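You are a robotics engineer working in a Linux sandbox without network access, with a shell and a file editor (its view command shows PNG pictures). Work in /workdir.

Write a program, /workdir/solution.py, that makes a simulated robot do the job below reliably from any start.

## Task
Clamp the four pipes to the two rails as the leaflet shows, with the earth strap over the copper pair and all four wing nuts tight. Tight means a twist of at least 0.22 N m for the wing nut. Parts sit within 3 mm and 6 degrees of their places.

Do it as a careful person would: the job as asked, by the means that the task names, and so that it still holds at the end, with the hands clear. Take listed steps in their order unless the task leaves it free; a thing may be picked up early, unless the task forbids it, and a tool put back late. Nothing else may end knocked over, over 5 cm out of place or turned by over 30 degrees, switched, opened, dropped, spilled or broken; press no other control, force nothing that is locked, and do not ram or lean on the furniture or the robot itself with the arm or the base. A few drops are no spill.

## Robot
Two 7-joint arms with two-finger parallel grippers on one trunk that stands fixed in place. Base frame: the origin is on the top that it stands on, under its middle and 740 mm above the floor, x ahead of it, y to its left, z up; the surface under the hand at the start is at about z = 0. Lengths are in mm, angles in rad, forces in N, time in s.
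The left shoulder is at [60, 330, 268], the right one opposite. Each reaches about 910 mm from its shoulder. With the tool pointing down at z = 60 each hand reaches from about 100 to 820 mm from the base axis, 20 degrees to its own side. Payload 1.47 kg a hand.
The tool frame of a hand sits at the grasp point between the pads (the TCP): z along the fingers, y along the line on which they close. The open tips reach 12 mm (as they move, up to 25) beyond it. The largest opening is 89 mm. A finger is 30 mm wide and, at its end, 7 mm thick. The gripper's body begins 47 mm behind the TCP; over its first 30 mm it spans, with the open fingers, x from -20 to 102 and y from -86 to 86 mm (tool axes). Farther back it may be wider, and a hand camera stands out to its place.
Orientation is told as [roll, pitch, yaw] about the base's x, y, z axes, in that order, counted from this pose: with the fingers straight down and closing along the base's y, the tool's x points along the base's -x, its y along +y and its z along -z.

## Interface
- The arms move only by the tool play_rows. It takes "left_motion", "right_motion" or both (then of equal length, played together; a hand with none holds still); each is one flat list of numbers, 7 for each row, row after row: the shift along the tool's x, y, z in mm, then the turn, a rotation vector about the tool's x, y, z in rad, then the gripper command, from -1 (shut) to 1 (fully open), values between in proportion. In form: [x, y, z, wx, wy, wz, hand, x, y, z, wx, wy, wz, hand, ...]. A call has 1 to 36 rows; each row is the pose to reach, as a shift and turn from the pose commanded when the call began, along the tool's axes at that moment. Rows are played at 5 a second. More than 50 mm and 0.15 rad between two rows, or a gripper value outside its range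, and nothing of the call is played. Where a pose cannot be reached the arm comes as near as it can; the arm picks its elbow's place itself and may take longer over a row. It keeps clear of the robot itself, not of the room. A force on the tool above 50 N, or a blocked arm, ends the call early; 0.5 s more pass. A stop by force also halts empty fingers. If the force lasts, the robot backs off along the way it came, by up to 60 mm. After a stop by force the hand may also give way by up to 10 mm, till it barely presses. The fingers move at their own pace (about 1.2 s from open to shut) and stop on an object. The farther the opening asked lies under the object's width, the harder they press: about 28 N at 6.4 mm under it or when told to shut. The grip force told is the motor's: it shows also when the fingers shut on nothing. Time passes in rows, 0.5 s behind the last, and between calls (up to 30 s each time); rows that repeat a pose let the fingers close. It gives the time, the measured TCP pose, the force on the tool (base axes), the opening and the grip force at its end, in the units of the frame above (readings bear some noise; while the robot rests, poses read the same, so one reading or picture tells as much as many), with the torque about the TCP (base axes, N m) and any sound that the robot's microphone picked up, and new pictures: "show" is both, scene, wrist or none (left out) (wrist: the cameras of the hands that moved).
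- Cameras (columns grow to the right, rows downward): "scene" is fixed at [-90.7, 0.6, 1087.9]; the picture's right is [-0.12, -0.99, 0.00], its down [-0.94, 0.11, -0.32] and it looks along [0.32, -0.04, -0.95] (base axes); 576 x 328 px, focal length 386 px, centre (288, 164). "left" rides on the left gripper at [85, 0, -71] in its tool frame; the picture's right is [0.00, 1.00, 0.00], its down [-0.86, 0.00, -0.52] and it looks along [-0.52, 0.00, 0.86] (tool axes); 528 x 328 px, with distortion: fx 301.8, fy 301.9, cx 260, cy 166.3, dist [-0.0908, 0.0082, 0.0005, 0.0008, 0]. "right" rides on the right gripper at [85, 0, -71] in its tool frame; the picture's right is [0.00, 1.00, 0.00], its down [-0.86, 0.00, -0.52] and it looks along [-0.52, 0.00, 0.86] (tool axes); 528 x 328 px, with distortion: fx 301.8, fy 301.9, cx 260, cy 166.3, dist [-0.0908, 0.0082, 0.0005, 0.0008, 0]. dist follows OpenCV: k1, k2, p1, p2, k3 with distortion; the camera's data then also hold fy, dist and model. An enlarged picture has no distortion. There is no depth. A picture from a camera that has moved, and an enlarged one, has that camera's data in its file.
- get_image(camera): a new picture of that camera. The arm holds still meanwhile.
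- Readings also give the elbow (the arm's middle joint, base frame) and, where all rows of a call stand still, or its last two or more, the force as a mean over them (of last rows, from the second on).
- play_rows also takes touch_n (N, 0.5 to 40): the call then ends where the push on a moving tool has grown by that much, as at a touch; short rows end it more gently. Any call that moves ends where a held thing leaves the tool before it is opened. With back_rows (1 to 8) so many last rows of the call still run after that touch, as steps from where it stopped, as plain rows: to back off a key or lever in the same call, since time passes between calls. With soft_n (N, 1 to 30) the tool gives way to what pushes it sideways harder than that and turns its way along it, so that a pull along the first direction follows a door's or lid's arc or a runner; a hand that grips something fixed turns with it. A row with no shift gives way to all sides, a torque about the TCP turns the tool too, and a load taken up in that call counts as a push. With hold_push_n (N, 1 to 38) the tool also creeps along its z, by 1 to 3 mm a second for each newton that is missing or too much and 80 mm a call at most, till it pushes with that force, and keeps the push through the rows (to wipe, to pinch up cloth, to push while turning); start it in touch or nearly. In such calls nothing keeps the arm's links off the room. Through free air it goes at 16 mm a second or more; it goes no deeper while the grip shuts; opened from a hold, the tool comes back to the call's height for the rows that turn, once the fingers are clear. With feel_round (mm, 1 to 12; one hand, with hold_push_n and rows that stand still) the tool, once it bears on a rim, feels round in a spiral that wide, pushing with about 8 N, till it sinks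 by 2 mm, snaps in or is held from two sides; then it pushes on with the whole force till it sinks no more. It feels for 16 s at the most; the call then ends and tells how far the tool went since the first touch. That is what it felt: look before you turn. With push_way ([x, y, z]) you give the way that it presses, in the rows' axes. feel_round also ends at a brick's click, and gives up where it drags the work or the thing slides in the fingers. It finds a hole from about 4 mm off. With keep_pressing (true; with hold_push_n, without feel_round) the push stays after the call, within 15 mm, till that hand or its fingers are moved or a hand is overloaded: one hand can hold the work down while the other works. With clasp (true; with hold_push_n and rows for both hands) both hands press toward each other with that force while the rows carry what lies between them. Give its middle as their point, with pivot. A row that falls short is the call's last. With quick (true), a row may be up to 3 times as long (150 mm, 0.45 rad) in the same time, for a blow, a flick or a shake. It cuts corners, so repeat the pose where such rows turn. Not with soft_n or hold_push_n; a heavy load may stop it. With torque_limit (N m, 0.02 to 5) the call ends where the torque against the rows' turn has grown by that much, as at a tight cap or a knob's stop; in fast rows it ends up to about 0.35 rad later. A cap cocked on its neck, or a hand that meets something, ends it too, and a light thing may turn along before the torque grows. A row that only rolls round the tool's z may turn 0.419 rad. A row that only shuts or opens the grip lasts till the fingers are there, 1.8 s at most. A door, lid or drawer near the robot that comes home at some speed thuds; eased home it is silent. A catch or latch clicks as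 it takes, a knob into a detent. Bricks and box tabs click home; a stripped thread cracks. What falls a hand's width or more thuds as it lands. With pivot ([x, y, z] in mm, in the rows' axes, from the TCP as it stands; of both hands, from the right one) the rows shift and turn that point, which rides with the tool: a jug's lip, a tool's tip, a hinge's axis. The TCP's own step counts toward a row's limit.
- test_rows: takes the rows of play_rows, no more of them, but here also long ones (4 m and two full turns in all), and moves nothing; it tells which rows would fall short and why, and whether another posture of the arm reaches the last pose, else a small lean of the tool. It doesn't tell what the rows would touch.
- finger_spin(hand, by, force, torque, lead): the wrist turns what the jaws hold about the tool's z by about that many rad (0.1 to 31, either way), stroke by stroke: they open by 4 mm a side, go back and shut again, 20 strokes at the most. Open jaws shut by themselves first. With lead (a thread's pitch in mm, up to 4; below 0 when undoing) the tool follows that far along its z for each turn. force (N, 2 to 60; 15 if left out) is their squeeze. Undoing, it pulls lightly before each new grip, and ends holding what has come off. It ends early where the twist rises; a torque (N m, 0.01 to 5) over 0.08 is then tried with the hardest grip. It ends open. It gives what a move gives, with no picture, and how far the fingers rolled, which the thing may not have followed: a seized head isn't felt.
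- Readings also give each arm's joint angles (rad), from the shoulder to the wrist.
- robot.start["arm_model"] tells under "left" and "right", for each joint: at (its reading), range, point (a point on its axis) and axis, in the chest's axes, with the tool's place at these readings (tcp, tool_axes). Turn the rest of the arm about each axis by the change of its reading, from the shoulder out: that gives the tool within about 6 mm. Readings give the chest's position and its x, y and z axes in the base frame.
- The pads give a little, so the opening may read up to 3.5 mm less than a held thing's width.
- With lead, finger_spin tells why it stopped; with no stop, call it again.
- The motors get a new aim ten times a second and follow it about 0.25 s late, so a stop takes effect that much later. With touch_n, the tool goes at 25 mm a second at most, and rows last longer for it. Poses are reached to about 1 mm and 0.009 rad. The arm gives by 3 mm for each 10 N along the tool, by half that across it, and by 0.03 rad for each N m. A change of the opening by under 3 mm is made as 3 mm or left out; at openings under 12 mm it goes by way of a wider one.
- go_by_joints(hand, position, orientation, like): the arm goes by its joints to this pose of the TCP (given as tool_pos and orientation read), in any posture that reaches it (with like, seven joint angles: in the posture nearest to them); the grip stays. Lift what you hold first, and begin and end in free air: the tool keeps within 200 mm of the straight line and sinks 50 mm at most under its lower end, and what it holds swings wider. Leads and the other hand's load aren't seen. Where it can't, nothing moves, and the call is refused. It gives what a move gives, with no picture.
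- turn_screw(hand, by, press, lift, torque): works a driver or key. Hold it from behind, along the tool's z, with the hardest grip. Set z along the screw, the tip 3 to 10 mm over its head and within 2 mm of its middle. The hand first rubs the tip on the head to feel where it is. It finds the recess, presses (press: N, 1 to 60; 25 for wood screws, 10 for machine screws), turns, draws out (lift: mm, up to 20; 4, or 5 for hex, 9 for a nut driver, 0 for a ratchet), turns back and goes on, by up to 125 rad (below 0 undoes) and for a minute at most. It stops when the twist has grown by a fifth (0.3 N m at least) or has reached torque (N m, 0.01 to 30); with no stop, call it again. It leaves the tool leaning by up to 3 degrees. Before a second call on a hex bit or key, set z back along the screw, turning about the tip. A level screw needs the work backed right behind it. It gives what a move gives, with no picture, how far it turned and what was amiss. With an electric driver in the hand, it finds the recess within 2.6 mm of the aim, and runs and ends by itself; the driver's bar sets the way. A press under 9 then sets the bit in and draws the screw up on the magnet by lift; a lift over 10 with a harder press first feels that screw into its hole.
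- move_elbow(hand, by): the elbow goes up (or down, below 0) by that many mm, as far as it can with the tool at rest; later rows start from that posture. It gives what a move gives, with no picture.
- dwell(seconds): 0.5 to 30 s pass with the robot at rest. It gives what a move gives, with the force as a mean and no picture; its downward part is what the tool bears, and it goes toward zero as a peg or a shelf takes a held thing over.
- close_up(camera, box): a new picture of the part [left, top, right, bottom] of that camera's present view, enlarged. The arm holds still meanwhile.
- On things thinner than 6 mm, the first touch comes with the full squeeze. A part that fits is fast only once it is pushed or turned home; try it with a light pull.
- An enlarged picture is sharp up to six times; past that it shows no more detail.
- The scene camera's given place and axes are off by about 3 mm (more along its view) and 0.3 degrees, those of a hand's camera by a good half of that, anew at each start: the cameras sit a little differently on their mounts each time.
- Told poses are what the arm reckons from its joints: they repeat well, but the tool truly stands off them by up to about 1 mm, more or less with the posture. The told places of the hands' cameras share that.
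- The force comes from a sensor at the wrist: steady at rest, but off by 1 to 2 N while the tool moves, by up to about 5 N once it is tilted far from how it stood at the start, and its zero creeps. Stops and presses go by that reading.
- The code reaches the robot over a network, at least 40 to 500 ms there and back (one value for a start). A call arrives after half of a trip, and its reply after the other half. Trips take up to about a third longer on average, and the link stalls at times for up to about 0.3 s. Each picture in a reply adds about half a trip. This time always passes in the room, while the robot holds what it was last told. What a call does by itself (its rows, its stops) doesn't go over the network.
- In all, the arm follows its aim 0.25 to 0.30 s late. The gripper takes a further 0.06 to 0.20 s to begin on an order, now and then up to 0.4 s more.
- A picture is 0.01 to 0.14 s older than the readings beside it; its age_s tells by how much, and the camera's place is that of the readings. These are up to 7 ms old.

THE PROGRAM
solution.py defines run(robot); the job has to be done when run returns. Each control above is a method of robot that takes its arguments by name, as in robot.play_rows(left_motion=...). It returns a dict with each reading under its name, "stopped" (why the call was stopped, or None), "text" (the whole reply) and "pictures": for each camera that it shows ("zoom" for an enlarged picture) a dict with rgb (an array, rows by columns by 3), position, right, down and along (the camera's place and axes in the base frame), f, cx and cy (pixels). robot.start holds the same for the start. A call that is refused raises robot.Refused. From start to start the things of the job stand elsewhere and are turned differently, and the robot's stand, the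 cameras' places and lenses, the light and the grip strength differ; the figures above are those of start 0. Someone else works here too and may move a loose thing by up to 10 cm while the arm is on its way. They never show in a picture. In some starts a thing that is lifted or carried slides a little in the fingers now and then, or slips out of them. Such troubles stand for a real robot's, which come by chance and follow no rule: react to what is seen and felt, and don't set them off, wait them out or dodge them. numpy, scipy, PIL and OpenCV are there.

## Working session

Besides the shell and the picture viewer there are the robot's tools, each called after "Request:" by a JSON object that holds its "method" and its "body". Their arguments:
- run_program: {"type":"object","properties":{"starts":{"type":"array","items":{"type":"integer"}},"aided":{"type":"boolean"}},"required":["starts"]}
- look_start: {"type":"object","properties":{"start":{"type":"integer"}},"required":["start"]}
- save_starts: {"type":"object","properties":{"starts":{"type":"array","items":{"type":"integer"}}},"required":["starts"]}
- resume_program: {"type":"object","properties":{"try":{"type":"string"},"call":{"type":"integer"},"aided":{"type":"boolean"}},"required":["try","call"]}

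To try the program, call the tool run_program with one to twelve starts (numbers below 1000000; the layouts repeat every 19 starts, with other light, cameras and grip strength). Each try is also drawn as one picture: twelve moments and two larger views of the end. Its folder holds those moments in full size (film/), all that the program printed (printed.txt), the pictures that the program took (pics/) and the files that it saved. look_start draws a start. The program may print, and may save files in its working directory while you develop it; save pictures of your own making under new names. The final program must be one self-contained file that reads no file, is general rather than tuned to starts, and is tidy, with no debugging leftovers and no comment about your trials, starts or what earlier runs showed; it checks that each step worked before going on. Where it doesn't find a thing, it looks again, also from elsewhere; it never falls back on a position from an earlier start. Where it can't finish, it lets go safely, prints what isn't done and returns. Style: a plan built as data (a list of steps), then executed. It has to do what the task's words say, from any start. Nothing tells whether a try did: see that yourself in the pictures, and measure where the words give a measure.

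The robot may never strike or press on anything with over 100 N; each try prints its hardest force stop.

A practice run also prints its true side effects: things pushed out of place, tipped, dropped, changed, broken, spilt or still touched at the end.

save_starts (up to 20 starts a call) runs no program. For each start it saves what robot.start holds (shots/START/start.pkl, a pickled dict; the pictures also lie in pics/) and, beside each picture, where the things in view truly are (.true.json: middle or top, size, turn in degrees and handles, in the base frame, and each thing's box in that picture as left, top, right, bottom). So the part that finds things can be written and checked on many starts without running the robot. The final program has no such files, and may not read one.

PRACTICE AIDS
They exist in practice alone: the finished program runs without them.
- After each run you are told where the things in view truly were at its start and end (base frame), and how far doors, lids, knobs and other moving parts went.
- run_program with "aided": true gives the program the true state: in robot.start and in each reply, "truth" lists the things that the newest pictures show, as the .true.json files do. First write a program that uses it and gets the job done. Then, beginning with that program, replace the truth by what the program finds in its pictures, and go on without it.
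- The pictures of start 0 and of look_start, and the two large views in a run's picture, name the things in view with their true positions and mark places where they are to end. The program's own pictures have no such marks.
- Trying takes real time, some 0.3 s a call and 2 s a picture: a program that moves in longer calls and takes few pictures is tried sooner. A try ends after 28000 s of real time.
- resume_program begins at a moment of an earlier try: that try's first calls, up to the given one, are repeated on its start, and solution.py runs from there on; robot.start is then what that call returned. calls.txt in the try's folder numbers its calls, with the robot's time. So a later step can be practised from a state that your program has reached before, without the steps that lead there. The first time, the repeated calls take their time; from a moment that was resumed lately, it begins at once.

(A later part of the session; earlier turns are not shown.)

```bash
cd /workdir && cat src/h_grasp.py
```

```text
# ---------------------------------------------------------------------------------------------
# Choosing grasps and places to put things down
# ---------------------------------------------------------------------------------------------


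@dataclass(eq=False)
class Grip:
    """A way to pinch a part, in the part's axes.

    The finger tips go as far as bite below its top; at least overlap of the pads must bear on it.
    A touchy grip suffers more when the hand leans.
    """
    across: tuple
    width: float
    bite: float
    overlap: float
    spare: float = 16
    slides: tuple = (0,)
    centre: tuple = None
    cost: float = 0.0
    touchy: float = 1.0

    @property
    def opening(self):
        return min(FULL_OPENING, self.width + self.spare)

    def middle(self, kind):
        return kind.shape.middle if self.centre is None else np.array(self.centre)


def block_grips(kind, bite):
    length, width, height = kind.shape.high - kind.shape.low
    grips = [Grip((0, 1, 0), width, bite, 7, slides=(0, 16, -16)), Grip((0, 0, 1), height, 14, 7)]
    return grips + [Grip((1, 0, 0), length, bite, 7, cost=2.5)] * int(length < 80)


def pipe_grips(radius):
    return [Grip((0, 1, 0), 2 * radius, radius + 6, 5, spare=9, slides=(0, 20, -20))]


WING_FLATS = Grip((0, 1, 0), 4, 9.5, 7, spare=20)
WING_TIPS = Grip((1, 0, 0), 39, 17, 2.5, spare=9, slides=(0, 7, -7), centre=(0, 0, 19.5), touchy=2.7)
FINGER_BACK, FINGER_EDGES = (Grip((0, 1, 0), width, 17, 0, spare=0) for width in (0, 15))
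GRIPS = {
    SMALL_SADDLE: block_grips(SMALL_SADDLE, 14), LARGE_SADDLE: block_grips(LARGE_SADDLE, 16),
    SMALL_TOP: block_grips(SMALL_TOP, 9.5), LARGE_TOP: block_grips(LARGE_TOP, 10),
    HOT_PIPE: pipe_grips(11), COLD_PIPE: pipe_grips(11), WASTE_PIPE: pipe_grips(16),
    STRAP: [Grip((0, 1, 0), 22, 13, 7, slides=(0, 10, -10)), Grip((0, 0, 1), 12, 13, 7, centre=(0, 0, 14))],
    NUT: [WING_FLATS, WING_TIPS, Grip((0, 0, 1), 21, 17, 2, spare=10, slides=(0, 5, -5), cost=10),
          *(Grip((side * 0.66, 0, -0.75), 31.7, 17, 2, 9, (0, 7, -7), (-side * 3.3, 0, 11.2), 6) for side in (1, -1))]}
PITCHES, ROLLS = (0, 10, -10, 20, -20, 30, -30, 45, -45), (0, 10, -10, 20, -20, 30, -30)
PUSHERS = [*product([FINGER_BACK], (90, -90), (0, -15)), *product([FINGER_EDGES], (0, 180), (0, 15, 30))]
PUSH_GAP, PUSH_LOSS = 5, 15
LOOK_RAY = np.array([-np.sin(np.radians(25)), 0, np.cos(np.radians(25))])


@dataclass(eq=False)
class Grasp:
    """The tool's pose at a part, and either the part's pose in the shut fingers or the way it is pushed."""
    grip: Grip
    tool: np.ndarray
    held: np.ndarray
    cost: float
    push: tuple = (0, 0, 0)
    arm: Arm = None
    posture: np.ndarray = None
    direct: bool = False

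    @property
    def before(self):
        return self.tool @ shift(z=-self.grip.bite - 18)

    @property
    def path(self):
        poses = self.arm.aim, self.before, self.tool, shift(*self.push) @ self.tool
        return [step for start, goal in zip(poses, poses[1:]) for step in self.arm.line(goal, start=start)]


@dataclass(eq=False)
class Load:
    """What a hand holds, with its pose in the tool."""
    kind: Kind
    place: np.ndarray
    grip: Grip


def plain_hold(kind):
    """A part as it lies in the fingers when it was taken upright, from straight above."""
    grip = GRIPS[kind][0]
    return Load(kind, inverse(downward((0, 0, kind.shape.high[2] - grip.bite + tip_length(grip.width)), 0)), grip)


def look_pose(tool, shape, place):
    """A tool pose, turned like the given one, from which the camera has the whole part in view."""
    seen = CAMERA[:3, 3] + max(190, 2.7 * shape.radius) * LOOK_RAY
    return pose(moved(place, shape.middle) - tool[:3, :3] @ seen, tool[:3, :3])


def overlaps(tools, part, grip):
    """How far the pads reach over the part, on the side where it is least."""
    points, depths = part.kind.shape.points, []
    for side in (1, -1):
        touched = points[side * (points - grip.middle(part.kind)) @ grip.across > grip.width / 2 - 1.2]
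        local = moved(np.linalg.inv(tools) @ part.place, touched)
        depths.append(np.where(np.abs(local[..., 0]) < 14.5, tip_length(grip.width) - local[..., 2], -9).max(1))
    return np.minimum(*depths)


def pinched(tool, part, grip):
    """The part's pose in the tool, once the pads have turned it square and brought it to the middle."""
    held = inverse(tool) @ part.place
    centre, across = moved(held, grip.middle(part.kind)), held[:3, :3] @ grip.across
    axis = np.cross(across, (0, np.sign(across[1]), 0))
    return nudge(np.r_[centre * (1, 0, 1), unit(axis) * np.arcsin(np.linalg.norm(axis))]) @ shift(*-centre) @ held


def grasps(space, part):
    """The grasps at which the hand has room, whichever arm takes them."""
    points, found = moved(part.place, part.kind.shape.points), []
    for grip in GRIPS[part.kind]:
        across = part.place[:3, :3] @ grip.across
        slope = np.degrees(np.arcsin(across[2].clip(-1, 1)))
        choices = np.array([choice for choice in product((0, 180), grip.slides, PITCHES, ROLLS)
                            if abs(choice[3] - slope) < 27])
        if not len(choices):
            continue
        frame = shift(*moved(part.place, grip.middle(part.kind))[:2]) @ turn('z', np.degrees(np.arctan2(-across[0], across[1])))
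        along = moved(inverse(frame), points)[:, 0]
        tops = {slide: min(points[:, 2].max(), points[np.abs(along - slide) < 14.5, 2].max(initial=0) + 1)
                for slide in grip.slides}
        deep = shift(z=grip.bite / 2 - tip_length(grip.width))
        tools = np.array([frame @ shift(slide, 0, tops[slide] - grip.bite / 2) @ turn('x', roll)
                          @ downward((0, 0, 0), flip, pitch) @ deep for flip, slide, pitch, roll in choices])
        askew = np.abs(choices[:, 3] - (slope - np.clip(slope, -12, 12)))
        costs = grip.cost + np.abs(choices) @ (0, 1 / 14, grip.touchy / 12, grip.touchy / 10) + 0.3 * grip.touchy * askew
        best = np.full(len(choices), np.inf)
        lifts = np.zeros(len(choices))
        for margin, tightness in ((4, 0), (2, 1), (0, 7)):
            lift = np.maximum(0, 0.8 - space.headroom(tools, finger_points(grip.opening, grip.width), margin))
            lifted = np.array([raised(tool, height) for tool, height in zip(tools, lift)])
            overlap = overlaps(lifted, part, grip)
            cost = np.where(overlap >= grip.overlap, costs + tightness + 3 * grip.overlap / overlap.clip(1), np.inf)
            lifts, best = np.where(cost < best, lift, lifts), np.minimum(cost, best)
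        for i in np.flatnonzero(np.isfinite(best)):
            tool = raised(tools[i], lifts[i])
            found.append(Grasp(grip, tool, pinched(tool, part, grip), best[i]))
    return found


def awkwardness(space, arms, outlines):
    """A cost for how hard a part is to take from each of these places, given as the corners of the part."""
    middles = outlines.mean(1)
    cramped = sum(cost * (space.ground(outlines, margin).max(1) > height)
                  for margin, height, cost in ((8, 0, 4), (18, 0, 3), (30, 20, 3), (60, 40, 3)))
    radii = np.min([[arm.radius(middle) for middle in middles] for arm in arms], 0)
    return (cramped + np.interp(radii, (70, 100, 150, 200, 260, 560, 700), (40, 16, 7, 3, 0, 0, 6))
            + np.interp(middles[:, 0], (0, 120), (8, 0)))


def push_cost(part):
    """The least that it costs to push a part and then to take it."""
    return 8 if part.place[2, 2] > 0.9 else 13 if part.kind is NUT else 21


def pushes(space, arms, part):
    """Strokes of the fingers that slide a part along the table to where it is easier to take."""
    corners = moved(part.place, part.kind.shape.points[::2])
    bottom, top = corners[:, 2].min(), corners[:, 2].max()
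    lengths, found = np.arange(0, 191, 10), []
    for bearing in heading(part.place) + np.arange(0, 360, 15):
        frame = shift(*part.middle[:2]) @ turn('z', bearing)
        slides = lengths[:, None] * frame[:3, 0]
        sunk = (space.ground(corners + slides[:, None]) > corners[:, 2] + 1).mean(1)
        free = np.cumprod(sunk < sunk[0] + 0.02) > 0
        awkward = awkwardness(space, arms, corners + np.maximum(0, lengths - PUSH_LOSS)[:, None, None] * frame[:3, 0])
        astray = np.max([awkwardness(space, arms, corners + (slides + side * frame[:3, 1])[:, None]) for side in (20, -20)], 0)
        costs = (push_cost(part) + awkward + 10 * (awkward > awkward[0] - 3) + lengths / 150
                 + np.maximum.accumulate((astray - awkward[0]).clip(0) * (lengths > 10)) / 4)
        costs = np.where(lengths < 50, np.inf, costs)[free]
        rear = moved(inverse(frame), corners)[:, 0].min()
        for (grip, flip, ahead), aside in product(PUSHERS, range(-45, 46, 15)) if free.sum() > 5 else ():
            axes, tips = turn('y', ahead) @ turn('x', aside) @ downward((0, 0, 0), flip), finger_points(*[grip.width] * 2)
            x, y, z = moved(axes, tips).T
            front, side = x[z < z.min() + top - bottom + 3].max(), y[z < z.min() + 7].mean()
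            tool = frame @ shift(rear - PUSH_GAP - front, -side, bottom + 1.5 - z.min()) @ axes
            path = np.array([shift(*slide) @ tool for slide in slides[free]])
            lifts = np.maximum.accumulate(np.maximum(0, 1.5 - space.headroom(path, tips, 2)))
            able = (lifts < 0.3 * (top - bottom)) & (space.headroom(path, body_points(grip.width), 6) > 3)
            totals = np.where(np.cumprod(able), costs + lifts / 2 + (ahead / 17) ** 2 + abs(aside) / 10, np.inf)
            i = totals.argmin()
            if np.isfinite(totals[i]):
                found.append(Grasp(grip, raised(tool, lifts[i]), None, totals[i], slides[i] + PUSH_GAP * frame[:3, 0]))
    return found


def strain(arm, joints, opening):
    """A cost for postures that are far folded or stretched, near the end of the wrist's roll, or near a column."""
    wrists = moved(arm.chain.forward(joints)[0], [(0, 0, -WRIST_LENGTH)])[:, 0]
    radii = np.linalg.norm(wrists[:, :2] - arm.chain.shoulder[:2], axis=1)
    return (np.interp(radii, (190, 260, 560, 700), (1.5, 0, 0, 2)) + np.interp(abs(joints[:, 6]), (1.6, 3), (0, 1))
            + np.interp(self_gaps(arm.chain, joints, opening), (-3, 6, 40), (3, 1, 0)) + 2 * abs(turned_over(joints)))


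def within_reach(arm, space, part, options):
    """Those of the grasps that this arm can look at and come to, with the arm's strain in their cost."""
    kept = []
    for grip in {option.grip for option in options}:
        some = [option for option in options if option.grip is grip]
        tools = np.array([option.tool for option in some])
        looks = np.array([look_pose(tool, part.kind.shape, part.place) for tool in tools])
        joints, able = space.reach(arm, tools, grip.opening, 0, 0.5)
        for back in (12, 30, 55):
            able &= space.fits_hand(tools @ shift(z=-back), grip.opening, 0, 0.5)
        able[able] = space.reach(arm, looks[able], grip.opening, 6, 8, joints[able])[1]
        if some[0].held is None:
            ends = np.array([shift(*option.push) @ option.tool for option in some])
            able[able] = space.reach(arm, ends[able], grip.opening, 0, 0.5, joints[able])[1]
        costs = strain(arm, joints, grip.opening)
        kept += [replace(some[i], arm=arm, posture=joints[i], cost=some[i].cost + costs[i]) for i in np.flatnonzero(able)]
    return kept


def righting(kind, place):
    """Turns in which a part may be put down, the best first, with a cost for how far from upright it then lies.

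    A part that is let go tipped falls over by itself.
    """
    def either_way(axis, angle, cost):
        return [(turn(axis, side * angle), cost) for side in (1, -1)]

    as_it_is = pose(axes=settled(kind, place)[:3, :3])
    if kind is NUT:
        return [*(way for tip in (0, 24, 28, 32, 36, 40) for way in either_way('x', tip, max(0, tip - 30) / 5)), (as_it_is, 8)]
    ways = [(np.eye(4), 0), *either_way('x', 41, 4) * (kind not in PIPES), *either_way('x', 126, 9) * (kind is STRAP)]
    return [*ways, *either_way('y', 90, 8) * int(abs(place[2, 0]) < 0.7 and kind.rests is BLOCK_RESTS), (as_it_is, 16)]


def set_down_pose(load, rest):
    """The tool's pose when the load is over the origin, in this turn and as low as the hand can open; and its height."""
    place, grip = rest @ shift(*-load.kind.shape.middle), load.grip
    tool = raised(place, -moved(place, load.kind.shape.corners)[:, 2].min()) @ inverse(load.place)
    height = max(0, 3 - moved(tool, body_points(grip.opening))[:, 2].min(),
                 -0.5 - moved(tool, finger_points(grip.opening, grip.width))[:, 2].min())
    return raised(tool, height), height


def ways_down(load, place):
    """Tool poses that put a load, which was taken in this pose, on the table at the origin; with their costs."""
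    ways = [(cost, *set_down_pose(load, rest)) for rest, cost in righting(load.kind, place)]
    return [(cost + height / 4 + max(0, lean(tool) - 45) / 30, tool) for cost, tool, height in ways
            if lean(tool) < 73 and height <= (0 if load.kind is NUT else 15)]


def set_down_poses(arm, space, tool, user):
    """That tool pose at free spots which the user arm reaches well, the best first."""
    load = arm.load
    spots = lattice((160, 560), span(720, arm.chain.shoulder[1]), (0, 0), 40)
    spots = spots[(space.ground(spots, load.kind.shape.radius + 36) == 0) & (np.abs(spots[:, 1]) < 1000)]
    costs = np.array([np.interp(user.radius(spot), (150, 300, 520, 700), (9, 0, 0, 4))
                      + np.interp(arm.radius(spot), (150, 300, 520, 700), (5, 0, 0, 2))
                      + np.interp(spot[0], (160, 320), (3, 0))
                      + np.linalg.norm(spot - arm.aim[:3, 3]) / 400 for spot in spots])
    best = np.argsort(costs)[:30]
    tools = np.array([shift(*spots[i]) @ turn('z', yaw) @ tool for i in best for yaw in range(0, 360, 30)])
    joints, able = space.reach(arm, [raised(tool, 6) for tool in tools], load.grip.opening, 12, 3)
    costs = np.repeat(costs[best], 12) + strain(arm, joints, load.grip.opening) + np.abs(joints - arm.joints).sum(1) / 7
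    costs += np.interp(np.abs(joints[:, 6]), (0.4, 0.7), (1, 0))
    return [tools[i] for i in np.argsort(costs) if able[i]]
```

```bash
cd /workdir && cat src/e_vision.py src/f_find.py
```

```text
# ---------------------------------------------------------------------------------------------
# Fitting shapes to the edges in pictures
# ---------------------------------------------------------------------------------------------


def sample(image, pixels):
    flat = pixels.reshape(-1, pixels.shape[-2], 2).astype(np.float32)
    values = cv2.remap(image, flat, None, cv2.INTER_LINEAR, borderMode=cv2.BORDER_CONSTANT)
    return values.reshape(pixels.shape[:-1] + image.shape[2:])


def edge_tensor(picture):
    """Products of the slopes across and down, summed over brightness and two colour differences."""
    if not hasattr(picture, 'tensor'):
        red, green, blue = np.moveaxis(np.sqrt(picture.rgb.astype(np.float32) + 8) * 20, 2, 0)
        layers = np.dstack([cv2.GaussianBlur((red + green + blue) / 3, (0, 0), 0.8),
                            cv2.GaussianBlur(np.dstack([1.6 * (red - green), 1.2 * (blue - green)]), (0, 0), 1.2)])
        across, down = (cv2.Scharr(layers, cv2.CV_32F, *order) / 32 for order in ((1, 0), (0, 1)))
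        picture.tensor = np.dstack([(across ** 2).sum(2), (across * down).sum(2), (down ** 2).sum(2)])
        picture.grain = max(0.6, float(np.sqrt(np.quantile(picture.tensor[..., 0] + picture.tensor[..., 2], 0.3))))
    return picture.tensor


def edge_strength(tensor, normals):
    """The slope along the normals, less what speaks for an edge that runs another way."""
    x, y = normals[..., 0], normals[..., 1]
    along = tensor[..., 0] * x * x + 2 * tensor[..., 1] * x * y + tensor[..., 2] * y * y
    return np.sqrt(np.maximum(along, 0)) - 0.7 * np.sqrt(np.maximum(tensor[..., 0] + tensor[..., 2] - along, 0))


def image_normals(picture, points, tangents):
    along = unit(picture.pixels(points + 0.2 * tangents) - picture.pixels(points))
    return np.stack([-along[..., 1], along[..., 0]], -1)


def fingers(picture):
    return fingers_shape(round(picture.opening, 1)), picture.tool


@lru_cache(8)
def fingers_shape(opening):
    tip = tip_length(opening)
    return Shape([loft([rectangle(span(16), (side * (opening / 2 - 0.3), side * (opening / 2 + thick)), z)
                        for thick, z in ((8, tip + 0.7), (16, tip - 45), (45, tip - 46), (45, -60))], DARK)
                  for side in (1, -1)], 100)


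def outline(picture, shape, place, others=()):
    """The shape's edge points that show in the picture: places, tangents and weights."""
    keep = shape.facing(moved(inverse(place), picture.eye))
    points, tangents = moved(place, shape.points[keep]), shape.tangents[keep] @ place[:3, :3].T
    pixels = np.clip(np.round(picture.pixels(points)), 0, picture.size - 1).astype(int)
    shown = picture.contains(pixels, 3) & ~shape.hides(shape.draw(picture, place), place, points, pixels)
    for blocker, where in (fingers(picture), *others):
        shown &= ~blocker.hides(picture.cover(blocker, where), where, points, pixels)
    seen_length = np.linalg.norm(np.cross(tangents, unit(points - picture.eye)), axis=1)
    return points[shown], tangents[shown], (shape.weights[keep] * seen_length)[shown]


@dataclass
class Matches:
    """For each outline point: the gap (mm) to the best edge near it, that gap's direction, and its weight."""
    points: np.ndarray
    gaps: np.ndarray
    ways: np.ndarray
    votes: np.ndarray
    borne: float
    length: float

    def slopes(self, frame):
        """How the gaps close as the points shift along and turn about the frame's axes."""
        return np.c_[self.ways @ frame[:3, :3], np.cross(self.points - frame[:3, 3], self.ways) @ frame[:3, :3]]


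def match_edges(picture, shape, place, reach, others=()):
    points, tangents, weights = outline(picture, shape, place, others)
    if len(points) < 6:
        return Matches(np.zeros((0, 3)), np.zeros(0), np.zeros((0, 3)), np.zeros(0), 0.0, 0.0)
    normals, pixels, local = image_normals(picture, points, tangents), picture.pixels(points), picture.local(points)
    scale = picture.focal / local[:, 2]
    radius = max(2.0, reach * float(np.median(scale)))
    steps = np.arange(-np.ceil(radius) - 1, np.ceil(radius) + 2)
    tensor = sample(edge_tensor(picture), pixels[:, None] + steps[:, None] * normals[:, None])
    strength = edge_strength(tensor, normals[:, None])
    before, at, after = strength[:, :-2], strength[:, 1:-1], strength[:, 2:]
    trust = np.where((at >= before) & (at > after), np.maximum(at - picture.grain, 0), 0)
    trust = trust / (trust + 2.5 * picture.grain)
    best = np.arange(len(points)), np.argmax(trust * np.exp(-0.7 * (steps[1:-1] / radius) ** 2), 1)
    bend = 2 * at[best] - before[best] - after[best] + 1e-6
    gaps = steps[1:-1][best[1]] + np.clip(0.5 * (after[best] - before[best]) / bend, -0.5, 0.5)
    ways = np.c_[normals, -(normals * local[:, :2]).sum(1) / local[:, 2]] @ picture.camera[:3, :3].T
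    votes = weights * trust[best] / (1 + (2.5 * gaps / radius) ** 2) * (scale / radius) ** 2
    borne = weights * np.minimum(1, 2 * trust[best]) * (np.abs(gaps) < 0.75 * radius)
    return Matches(points, gaps / scale, ways, votes, borne.sum(), weights.sum())


def stiffness(slack):
    return 1 / np.r_[slack[:3], np.radians(slack[3:])] ** 2


def improve(state, springs, slopes, matches):
    """One least-squares step for a state that springs pull toward zero."""
    slopes = np.concatenate(slopes)
    gaps, votes = np.concatenate([m.gaps for m in matches]), np.concatenate([m.votes for m in matches])
    return state + np.linalg.solve(slopes.T @ (slopes * votes[:, None]) + np.diag(springs),
                                   slopes.T @ (gaps * votes) - springs * state)


def support(matches):
    return sum(m.borne for m in matches) / (sum(m.length for m in matches) + 1e-9)


def fit(pictures, shape, place, slack, reach=4.0, axes=np.eye(3), others=()):
    """Move the shape onto the pictures' edges; slack tells how far it may shift and turn in these axes.

    Gives the pose and the share of its outline that edges bear out.
    """
    frame, state, start = pose(moved(place, shape.middle), axes), np.zeros(6), place
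    for window in np.geomspace(reach, 0.4, 7):
        matches = [match_edges(picture, shape, place, window, others) for picture in pictures]
        here = pose(moved(place, shape.middle), axes)
        state = improve(state, stiffness(slack), [m.slopes(here) for m in matches], matches)
        place = frame @ nudge(state) @ inverse(frame) @ start
    return place, support(matches)


def calibrate(pictures, shape, place):
    """How a camera sits on its mount, and the shape's pose, from pictures taken from several sides."""
    state, start = np.zeros(12), place
    springs = np.r_[stiffness((20, 20, 0.1, 0.02, 0.02, 5)), stiffness((0.3, 0.3, 0.3, 0.04, 0.04, 0.04))]
    for window in np.geomspace(4, 0.5, 10):
        for picture in pictures:
            picture.camera = picture.told @ nudge(state[6:])
        matches = [match_edges(picture, shape, place, window) for picture in pictures]
        slopes = [np.c_[m.slopes(place), -m.slopes(picture.camera)] for m, picture in zip(matches, pictures)]
        state = improve(state, springs, slopes, matches)
        place = start @ nudge(state[:6])
    return nudge(state[6:]), place, support(matches)


def find_stud_end(picture, tip):
    """The middle of the flat end of a stud near this point, and the share of its rim that shows."""
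    offsets = np.array([(x, y, 0) for x, y in product(np.arange(-3.5, 3.51, 0.125), repeat=2)])
    tensor, trusts = edge_tensor(picture), []
    for radius, z in ((3.15, 0), (4, -0.9)):
        rim = circle(radius, 0, 0, z)
        normals = image_normals(picture, tip + rim, np.cross(rim, (0, 0, 1)) / radius)
        strength = edge_strength(sample(tensor, picture.pixels(tip + offsets[:, None] + rim)), normals).clip(0)
        trusts.append((strength / (strength + 4 * picture.grain)).mean(1))
    best = np.argmax(trusts[0] + 0.4 * trusts[1])
    return tip + offsets[best], trusts[0][best]
# ---------------------------------------------------------------------------------------------
# Finding things
# ---------------------------------------------------------------------------------------------


def colours(picture):
    """The paint that each pixel shows, and its brightness beside that of the mat around it."""
    if not hasattr(picture, 'paints'):
        red, green, blue = np.moveaxis(np.log(cv2.GaussianBlur(picture.rgb.astype(np.float32), (0, 0), 1) + 6), 2, 0)
        warm, cool = red - green, blue - green
        likely = (0.6 * warm + 0.4 * cool < -0.085) & (np.abs(warm + 0.22) < 0.15) & (np.abs(cool + 0.08) < 0.13)
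        if likely.mean() > 0.05:
            warm, cool = warm - np.median(warm[likely]) - 0.21, cool - np.median(cool[likely]) - 0.08
        near = cv2.GaussianBlur(cv2.resize(np.dstack([green * likely, likely]).astype(np.float32), None,
                                           fx=0.125, fy=0.125, interpolation=cv2.INTER_AREA), (0, 0), 4)
        overall = np.median(green[likely] if likely.any() else green)
        picture.brightness = green - cv2.resize((near[..., 0] + 0.01 * overall) / (near[..., 1] + 0.01), picture.size)
        needed = np.interp(picture.brightness, (-0.45, -0.2, 0.2, 0.4, 0.6), (0.1, 0.075, 0.075, 0.11, 0.2))
        picture.paints = np.select(
            [(cool > 0.22) & (warm < -0.08), (warm > 0.65) & (cool > -0.24), (cool < -0.6) & (warm < 0.15),
             (warm > 0.08) & (cool < -0.2), -0.6 * warm - 0.4 * cool > needed, picture.brightness < -0.15],
            [BLUE, RED, YELLOW, COPPER, MAT, DARK], METAL).astype(np.uint8)
    return picture.paints


def grown(mask, pixels):
    size = 2 * int(round(abs(pixels))) + 1
    change = cv2.dilate if pixels > 0 else cv2.erode
    return change(mask.astype(np.uint8), cv2.getStructuringElement(cv2.MORPH_ELLIPSE, (size, size))) > 0


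def edge_distances(picture):
    """For eight directions, the distance from each pixel to the nearest edge that faces that way."""
    if not hasattr(picture, 'distances'):
        xx, xy, yy = np.moveaxis(edge_tensor(picture), 2, 0)
        angle, size = 0.5 * np.arctan2(2 * xy, xx - yy), np.minimum(np.sqrt(xx + yy) / picture.grain, 300) * 100
        edges = cv2.Canny((size * np.cos(angle)).astype(np.int16), (size * np.sin(angle)).astype(np.int16),
                          250, 450, L2gradient=True) > 0
        picture.distances = np.array([
            cv2.distanceTransform((~(edges & (np.abs(np.sin(angle - i * np.pi / 8)) < 0.36))).astype(np.uint8),
                                  cv2.DIST_L2, 3) for i in range(8)])
    return picture.distances


def search(picture, shape, places, radius, count=2):
    """Slide the poses over the table by up to radius; the few that lie best on the picture's edges."""
    places, maps = np.array(places), edge_distances(picture)
    shown = shape.facing(moved(np.linalg.inv(places), picture.eye[None])[:, 0]) * shape.weights
    total = np.cumsum(shown, 1)
    picks = np.array([np.searchsorted(row, (np.arange(70) + 0.5) / 70 * row[-1]) for row in total])
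    points = moved(places, shape.points[picks])
    normals = image_normals(picture, points, shape.tangents[picks] @ places[:, :3, :3].transpose(0, 2, 1))
    sectors = np.round(np.arctan2(normals[..., 1], normals[..., 0]) * 8 / np.pi).astype(int) % 8
    middles = moved(places, shape.middle[None])[:, 0]
    scale = picture.focal / picture.local(middles)[:, 2].mean()
    step = max(1.0, shape.radius / 30, 1 / scale)
    offsets = np.array([(x, y, 0) for x, y in product(np.arange(-radius, radius + 0.01, step), repeat=2)])
    slides = picture.pixels(middles[:, None] + offsets) - picture.pixels(middles)[:, None]
    pixels = np.clip(picture.pixels(points)[:, None] + slides[:, :, None] + 0.5, 0, picture.size - 1).astype(np.int32)
    scores = np.maximum(0, 1 - maps[sectors[:, None], pixels[..., 1], pixels[..., 0]] / (2.2 * step * scale)).mean(2)
    best = []
    for _ in range(count):
        i, j = np.unravel_index(scores.argmax(), scores.shape)
        best.append(shift(*offsets[j]) @ places[i])
        scores[np.einsum('nij,ij->n', places[:, :3, :3], places[i, :3, :3]) > 2.9] = -1
    return best


def likeness(picture, shape, place, others=()):
    """How well the colours inside and around the shape's outline agree with it, from 0 to 1."""
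    paints, faces = colours(picture), shape.draw(picture, place)
    scale = picture.focal / picture.local(moved(place, shape.middle))[2]
    known = np.zeros(faces.shape, bool)
    for other in (fingers(picture), *others):
        known |= picture.cover(*other) >= 0
    inside = grown(faces >= 0, -max(1, 0.7 * scale)) & (picture.cover(*fingers(picture)) < 0)
    around = grown(faces >= 0, 2 + 4 * scale) & ~grown(faces >= 0, 2 + scale) & ~known
    if not inside.any():
        return 0.0
    credit = np.eye(8)
    credit[METAL, [DARK, MAT]], credit[DARK, [METAL, MAT]], credit[BLUE, DARK] = (0.5, 0.3), (0.4, 0.3), 0.3
    credit[OTHER, [DARK, METAL]], credit[YELLOW, MAT] = 1, 1
    normals, ray = shape.normals @ place[:3, :3].T, unit(moved(place, shape.middle) - picture.eye)
    mirrors_mat = (shape.paints == METAL) & (ray[2] - 2 * (normals @ ray) * normals[:, 2] < -0.1)
    credits = np.where(mirrors_mat[:, None], np.maximum(credit[METAL], 0.9 * np.isin(range(8), (MAT, DARK))),
                       credit[shape.paints])
    spill = np.isin(paints[around], shape.paints).sum() / (around.sum() + 20)
    framed = picture.contains(picture.pixels(moved(place, shape.points)), 2).mean()
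    return float(credits[faces[inside], paints[inside]].mean() * (1 - spill) * framed)


SURE, DOUBTFUL = 0.55, 0.3


@dataclass(eq=False)
class Sighting:
    kind: Kind
    place: np.ndarray
    quality: float

    @property
    def middle(self):
        return moved(self.place, self.kind.shape.middle)


def sight(picture, kind, spot, radius, rests, others=()):
    """The best match of a kind whose anchor lies near the spot, which is a point on the ground."""
    anchor = kind.shape.middle if kind.anchor is None else kind.anchor
    found = []
    for index in rests:
        rest = kind.resting(index)
        rest = shift(*-moved(rest, anchor)[:2]) @ rest
        yaws = np.arange(0, 360, np.clip(200 / kind.shape.radius, 2, 8))
        if kind.anchor is None and abs(rest[2, 2]) > 0.99:
            yaws = yaws[yaws < 180]
        for start in search(picture, kind.shape, [shift(*spot) @ turn('z', yaw) @ rest for yaw in yaws], radius):
            place, borne = fit([picture], kind.shape, start, (5, 5, 0.3, 0.3, 0.3, 5), 2.0, others=others)
            found.append(Sighting(kind, place, borne * likeness(picture, kind.shape, place, others)))
    return max(found, key=lambda sighting: sighting.quality)


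def patches(picture, paint, others):
    """Pixel and area (mm2) of each patch of that paint which lies free and isn't one of the other things."""
    paints = colours(picture)
    known, mask = np.zeros(paints.shape, bool), paints == paint
    for shape, place in others:
        covered = picture.cover(shape, place) >= 0
        known |= covered
        if paint in shape.paints or (paint in (DARK, METAL) and shape is not RACK):
            mask &= ~grown(covered, 1)
    mask = grown(grown(mask, -1), 1)
    count, labels, boxes, middles = cv2.connectedComponentsWithStats(mask.astype(np.uint8))
    for i in range(1, count):
        ray = picture.rays(middles[i])
        if ray[2] > -0.3 or boxes[i, 4] < 12:
            continue
        size = (12 - picture.eye[2]) / ray[2] / picture.focal
        around = grown(labels == i, 12 / size) & ~grown(labels == i, 4 / size)
        if ((paints == MAT) | known)[around].mean() > 0.3:
            yield middles[i], boxes[i, 4] * size ** 2 / -ray[2]


class TopView:
    """What the pictures show of the table, as seen from straight above."""
    CELL, CORNER, CELLS = 4, np.array([-120, -1100]), (225, 550)

    def __init__(self, pictures, known=()):
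        self.shares, self.brightness = np.zeros((*self.CELLS, 8), np.float32), np.zeros(self.CELLS, np.float32)
        self.bare = np.zeros(self.CELLS, bool)
        for picture in pictures:
            self.add(picture, known)

    def add(self, picture, known):
        rows, columns = np.indices(self.CELLS)
        points = np.dstack([rows * self.CELL + self.CORNER[0], columns * self.CELL + self.CORNER[1], 0 * rows])
        pixels = np.round(picture.pixels(points)).astype(int)
        seen = picture.contains(pixels) & (picture.local(points)[..., 2] > 0)
        u, v = pixels[seen].T
        weight = unit(picture.eye - points[seen])[:, 2] ** 12
        self.shares[rows[seen], columns[seen], colours(picture)[v, u]] += weight
        self.brightness[seen] += weight * picture.brightness[v, u]
        covered = sum((picture.cover(*thing) >= 0 for thing in picture.shown(known)), colours(picture) == MAT)
        self.bare[seen] |= covered[v, u]

    def clutter(self, tallest):
        """Heights to reckon with where the mat didn't show: the wider a patch, the taller the thing may be."""
        strange = grown(grown(grown((self.shares.sum(2) > 0) & ~self.bare, -1), 4), -3)
        strange[:(130 - self.CORNER[0]) // self.CELL] = False
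        depth = cv2.distanceTransform(strange.astype(np.uint8), cv2.DIST_L2, 3) * self.CELL
        return np.minimum(tallest, 20 + 3 * depth) * strange

    def match(self, pattern, yaws):
        """The pose at which a pattern scores most; its entries are (layer, xs, ys, weight) of rectangles."""
        total = self.shares.sum(2) + 1e-6
        layers = {'mat': self.bare, 'wood': self.shares[..., COPPER] / total, 'bright': self.brightness / total,
                  'grey': (self.shares[..., DARK] + self.shares[..., METAL]) / total}
        best = -np.inf, None
        for yaw in yaws:
            kernels = {name: np.zeros((121, 121), np.float32) for name, *_ in pattern}
            for name, xs, ys, weight in pattern:
                corners = moved(turn('z', yaw), rectangle(xs, ys, 0))[:, 1::-1] / self.CELL + 60
                patch = cv2.fillPoly(np.zeros((121, 121), np.float32), [np.round(corners).astype(np.int32)], 1)
                kernels[name] += patch * weight / patch.sum()
            score = sum(cv2.filter2D(layers[name].astype(np.float32), -1, kernel, borderType=cv2.BORDER_CONSTANT)
                        for name, kernel in kernels.items())
            cell = np.array(np.unravel_index(score.argmax(), score.shape))
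            if score.max() > best[0]:
                best = score.max(), shift(*(cell * self.CELL + self.CORNER)) @ turn('z', yaw)
        return best[1]


def surround(half_x, half_y, weight):
    return [('mat', xs, ys, weight / 4) for xs, ys in (
        ((half_x + 4, half_x + 20), span(half_y)), ((-half_x - 20, -half_x - 4), span(half_y)),
        (span(half_x), (half_y + 4, half_y + 20)), (span(half_x), (-half_y - 20, -half_y - 4)))]


PLATE_PATTERN = [('grey', span(92), span(146), 1), ('mat', span(92), span(146), -1), *surround(95, 150, 1),
                 ('bright', span(35), span(130), -1), *(('bright', span(16, x), span(125), 0.5) for x in RAILS)]
RACK_PATTERN = [('wood', span(73), span(116), 1.5), ('mat', span(73), span(116), -2), *surround(75, 118, 3)]
LEAFLET_PATTERN = [('mat', (4, 50), span(205), -1), ('bright', (4, 50), span(205), 1), ('grey', (4, 50), span(205), 0.5),
                   ('mat', (-25, -4), span(205), 1), ('mat', (0, 30), (216, 236), 0.4), ('mat', (0, 30), (-236, -216), 0.4)]


def find_fixture(pictures, shape, guess):
    """Refine the rough pose of a big thing that stands on the table."""
    pictures = sorted(pictures, key=lambda picture: -outline(picture, shape, guess)[2].sum())[:4]
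    starts = search(pictures[0], shape, [guess @ turn('z', yaw) for yaw in np.arange(-6, 6.1, 1.5)], 20, 1)
    return max((fit(pictures, shape, start, (20, 20, 0.1, 0.01, 0.01, 10), 8) for start in (guess, *starts)),
               key=lambda result: result[1])


def spot_parts(picture, kinds, others, every_rest=False):
    """Sightings of these kinds, at most one for each patch of colour."""
    found = []
    for paint in (YELLOW, RED, METAL, BLUE, DARK, COPPER):
        tried = [kind for kind in kinds if paint == kind.patch[0] or (every_rest and paint in kind.shape.paints)]
        for pixel, area in patches(picture, paint, others) if tried else ():
            if any(picture.cover(s.kind.shape, s.place)[int(pixel[1]), int(pixel[0])] >= 0
                   for s in found if s.quality > SURE):
                continue
            options = []
            for kind in tried:
                usual = paint == kind.patch[0] and kind.patch[1] < area < kind.patch[2]
                if usual or (every_rest and kind.patch[1] / 3 < area < kind.patch[2] * 1.5):
                    spot = picture.at_height(pixel, 0.7 * kind.shape.high[2] + 4 * (kind is WASTE_PIPE))
                    rests = range(len(kind.rests)) if every_rest else (0,)
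                    options.append(sight(picture, kind, (*spot[:2], kind.ground), 14, rests, others))
            found += sorted(options, key=lambda sighting: -sighting.quality)[:1]
    return found


def vanished(picture, part):
    """Whether the picture shows the bare mat where the part was."""
    if not picture.contains(picture.pixels(part.middle), 10):
        return False
    drawn = part.kind.shape.draw(picture, part.place) >= 0
    return drawn.any() and (colours(picture)[drawn] == MAT).mean() > 0.75


def settled(kind, place):
    """The pose in which a part comes to rest on the table when it is let go in this one."""
    rests = [kind.resting(index) @ turn('z', twin) for index in range(len(kind.rests)) for twin in (0, 180)]
    rest = max(rests, key=lambda rest: rest[2, :3] @ place[2, :3])
    spin = place[:3, :3] @ rest[:3, :3].T
    yaw = np.degrees(np.arctan2(spin[1, 0] - spin[0, 1], spin[0, 0] + spin[1, 1]))
    return shift(*moved(place, kind.shape.middle)[:2]) @ turn('z', yaw) @ rest
```

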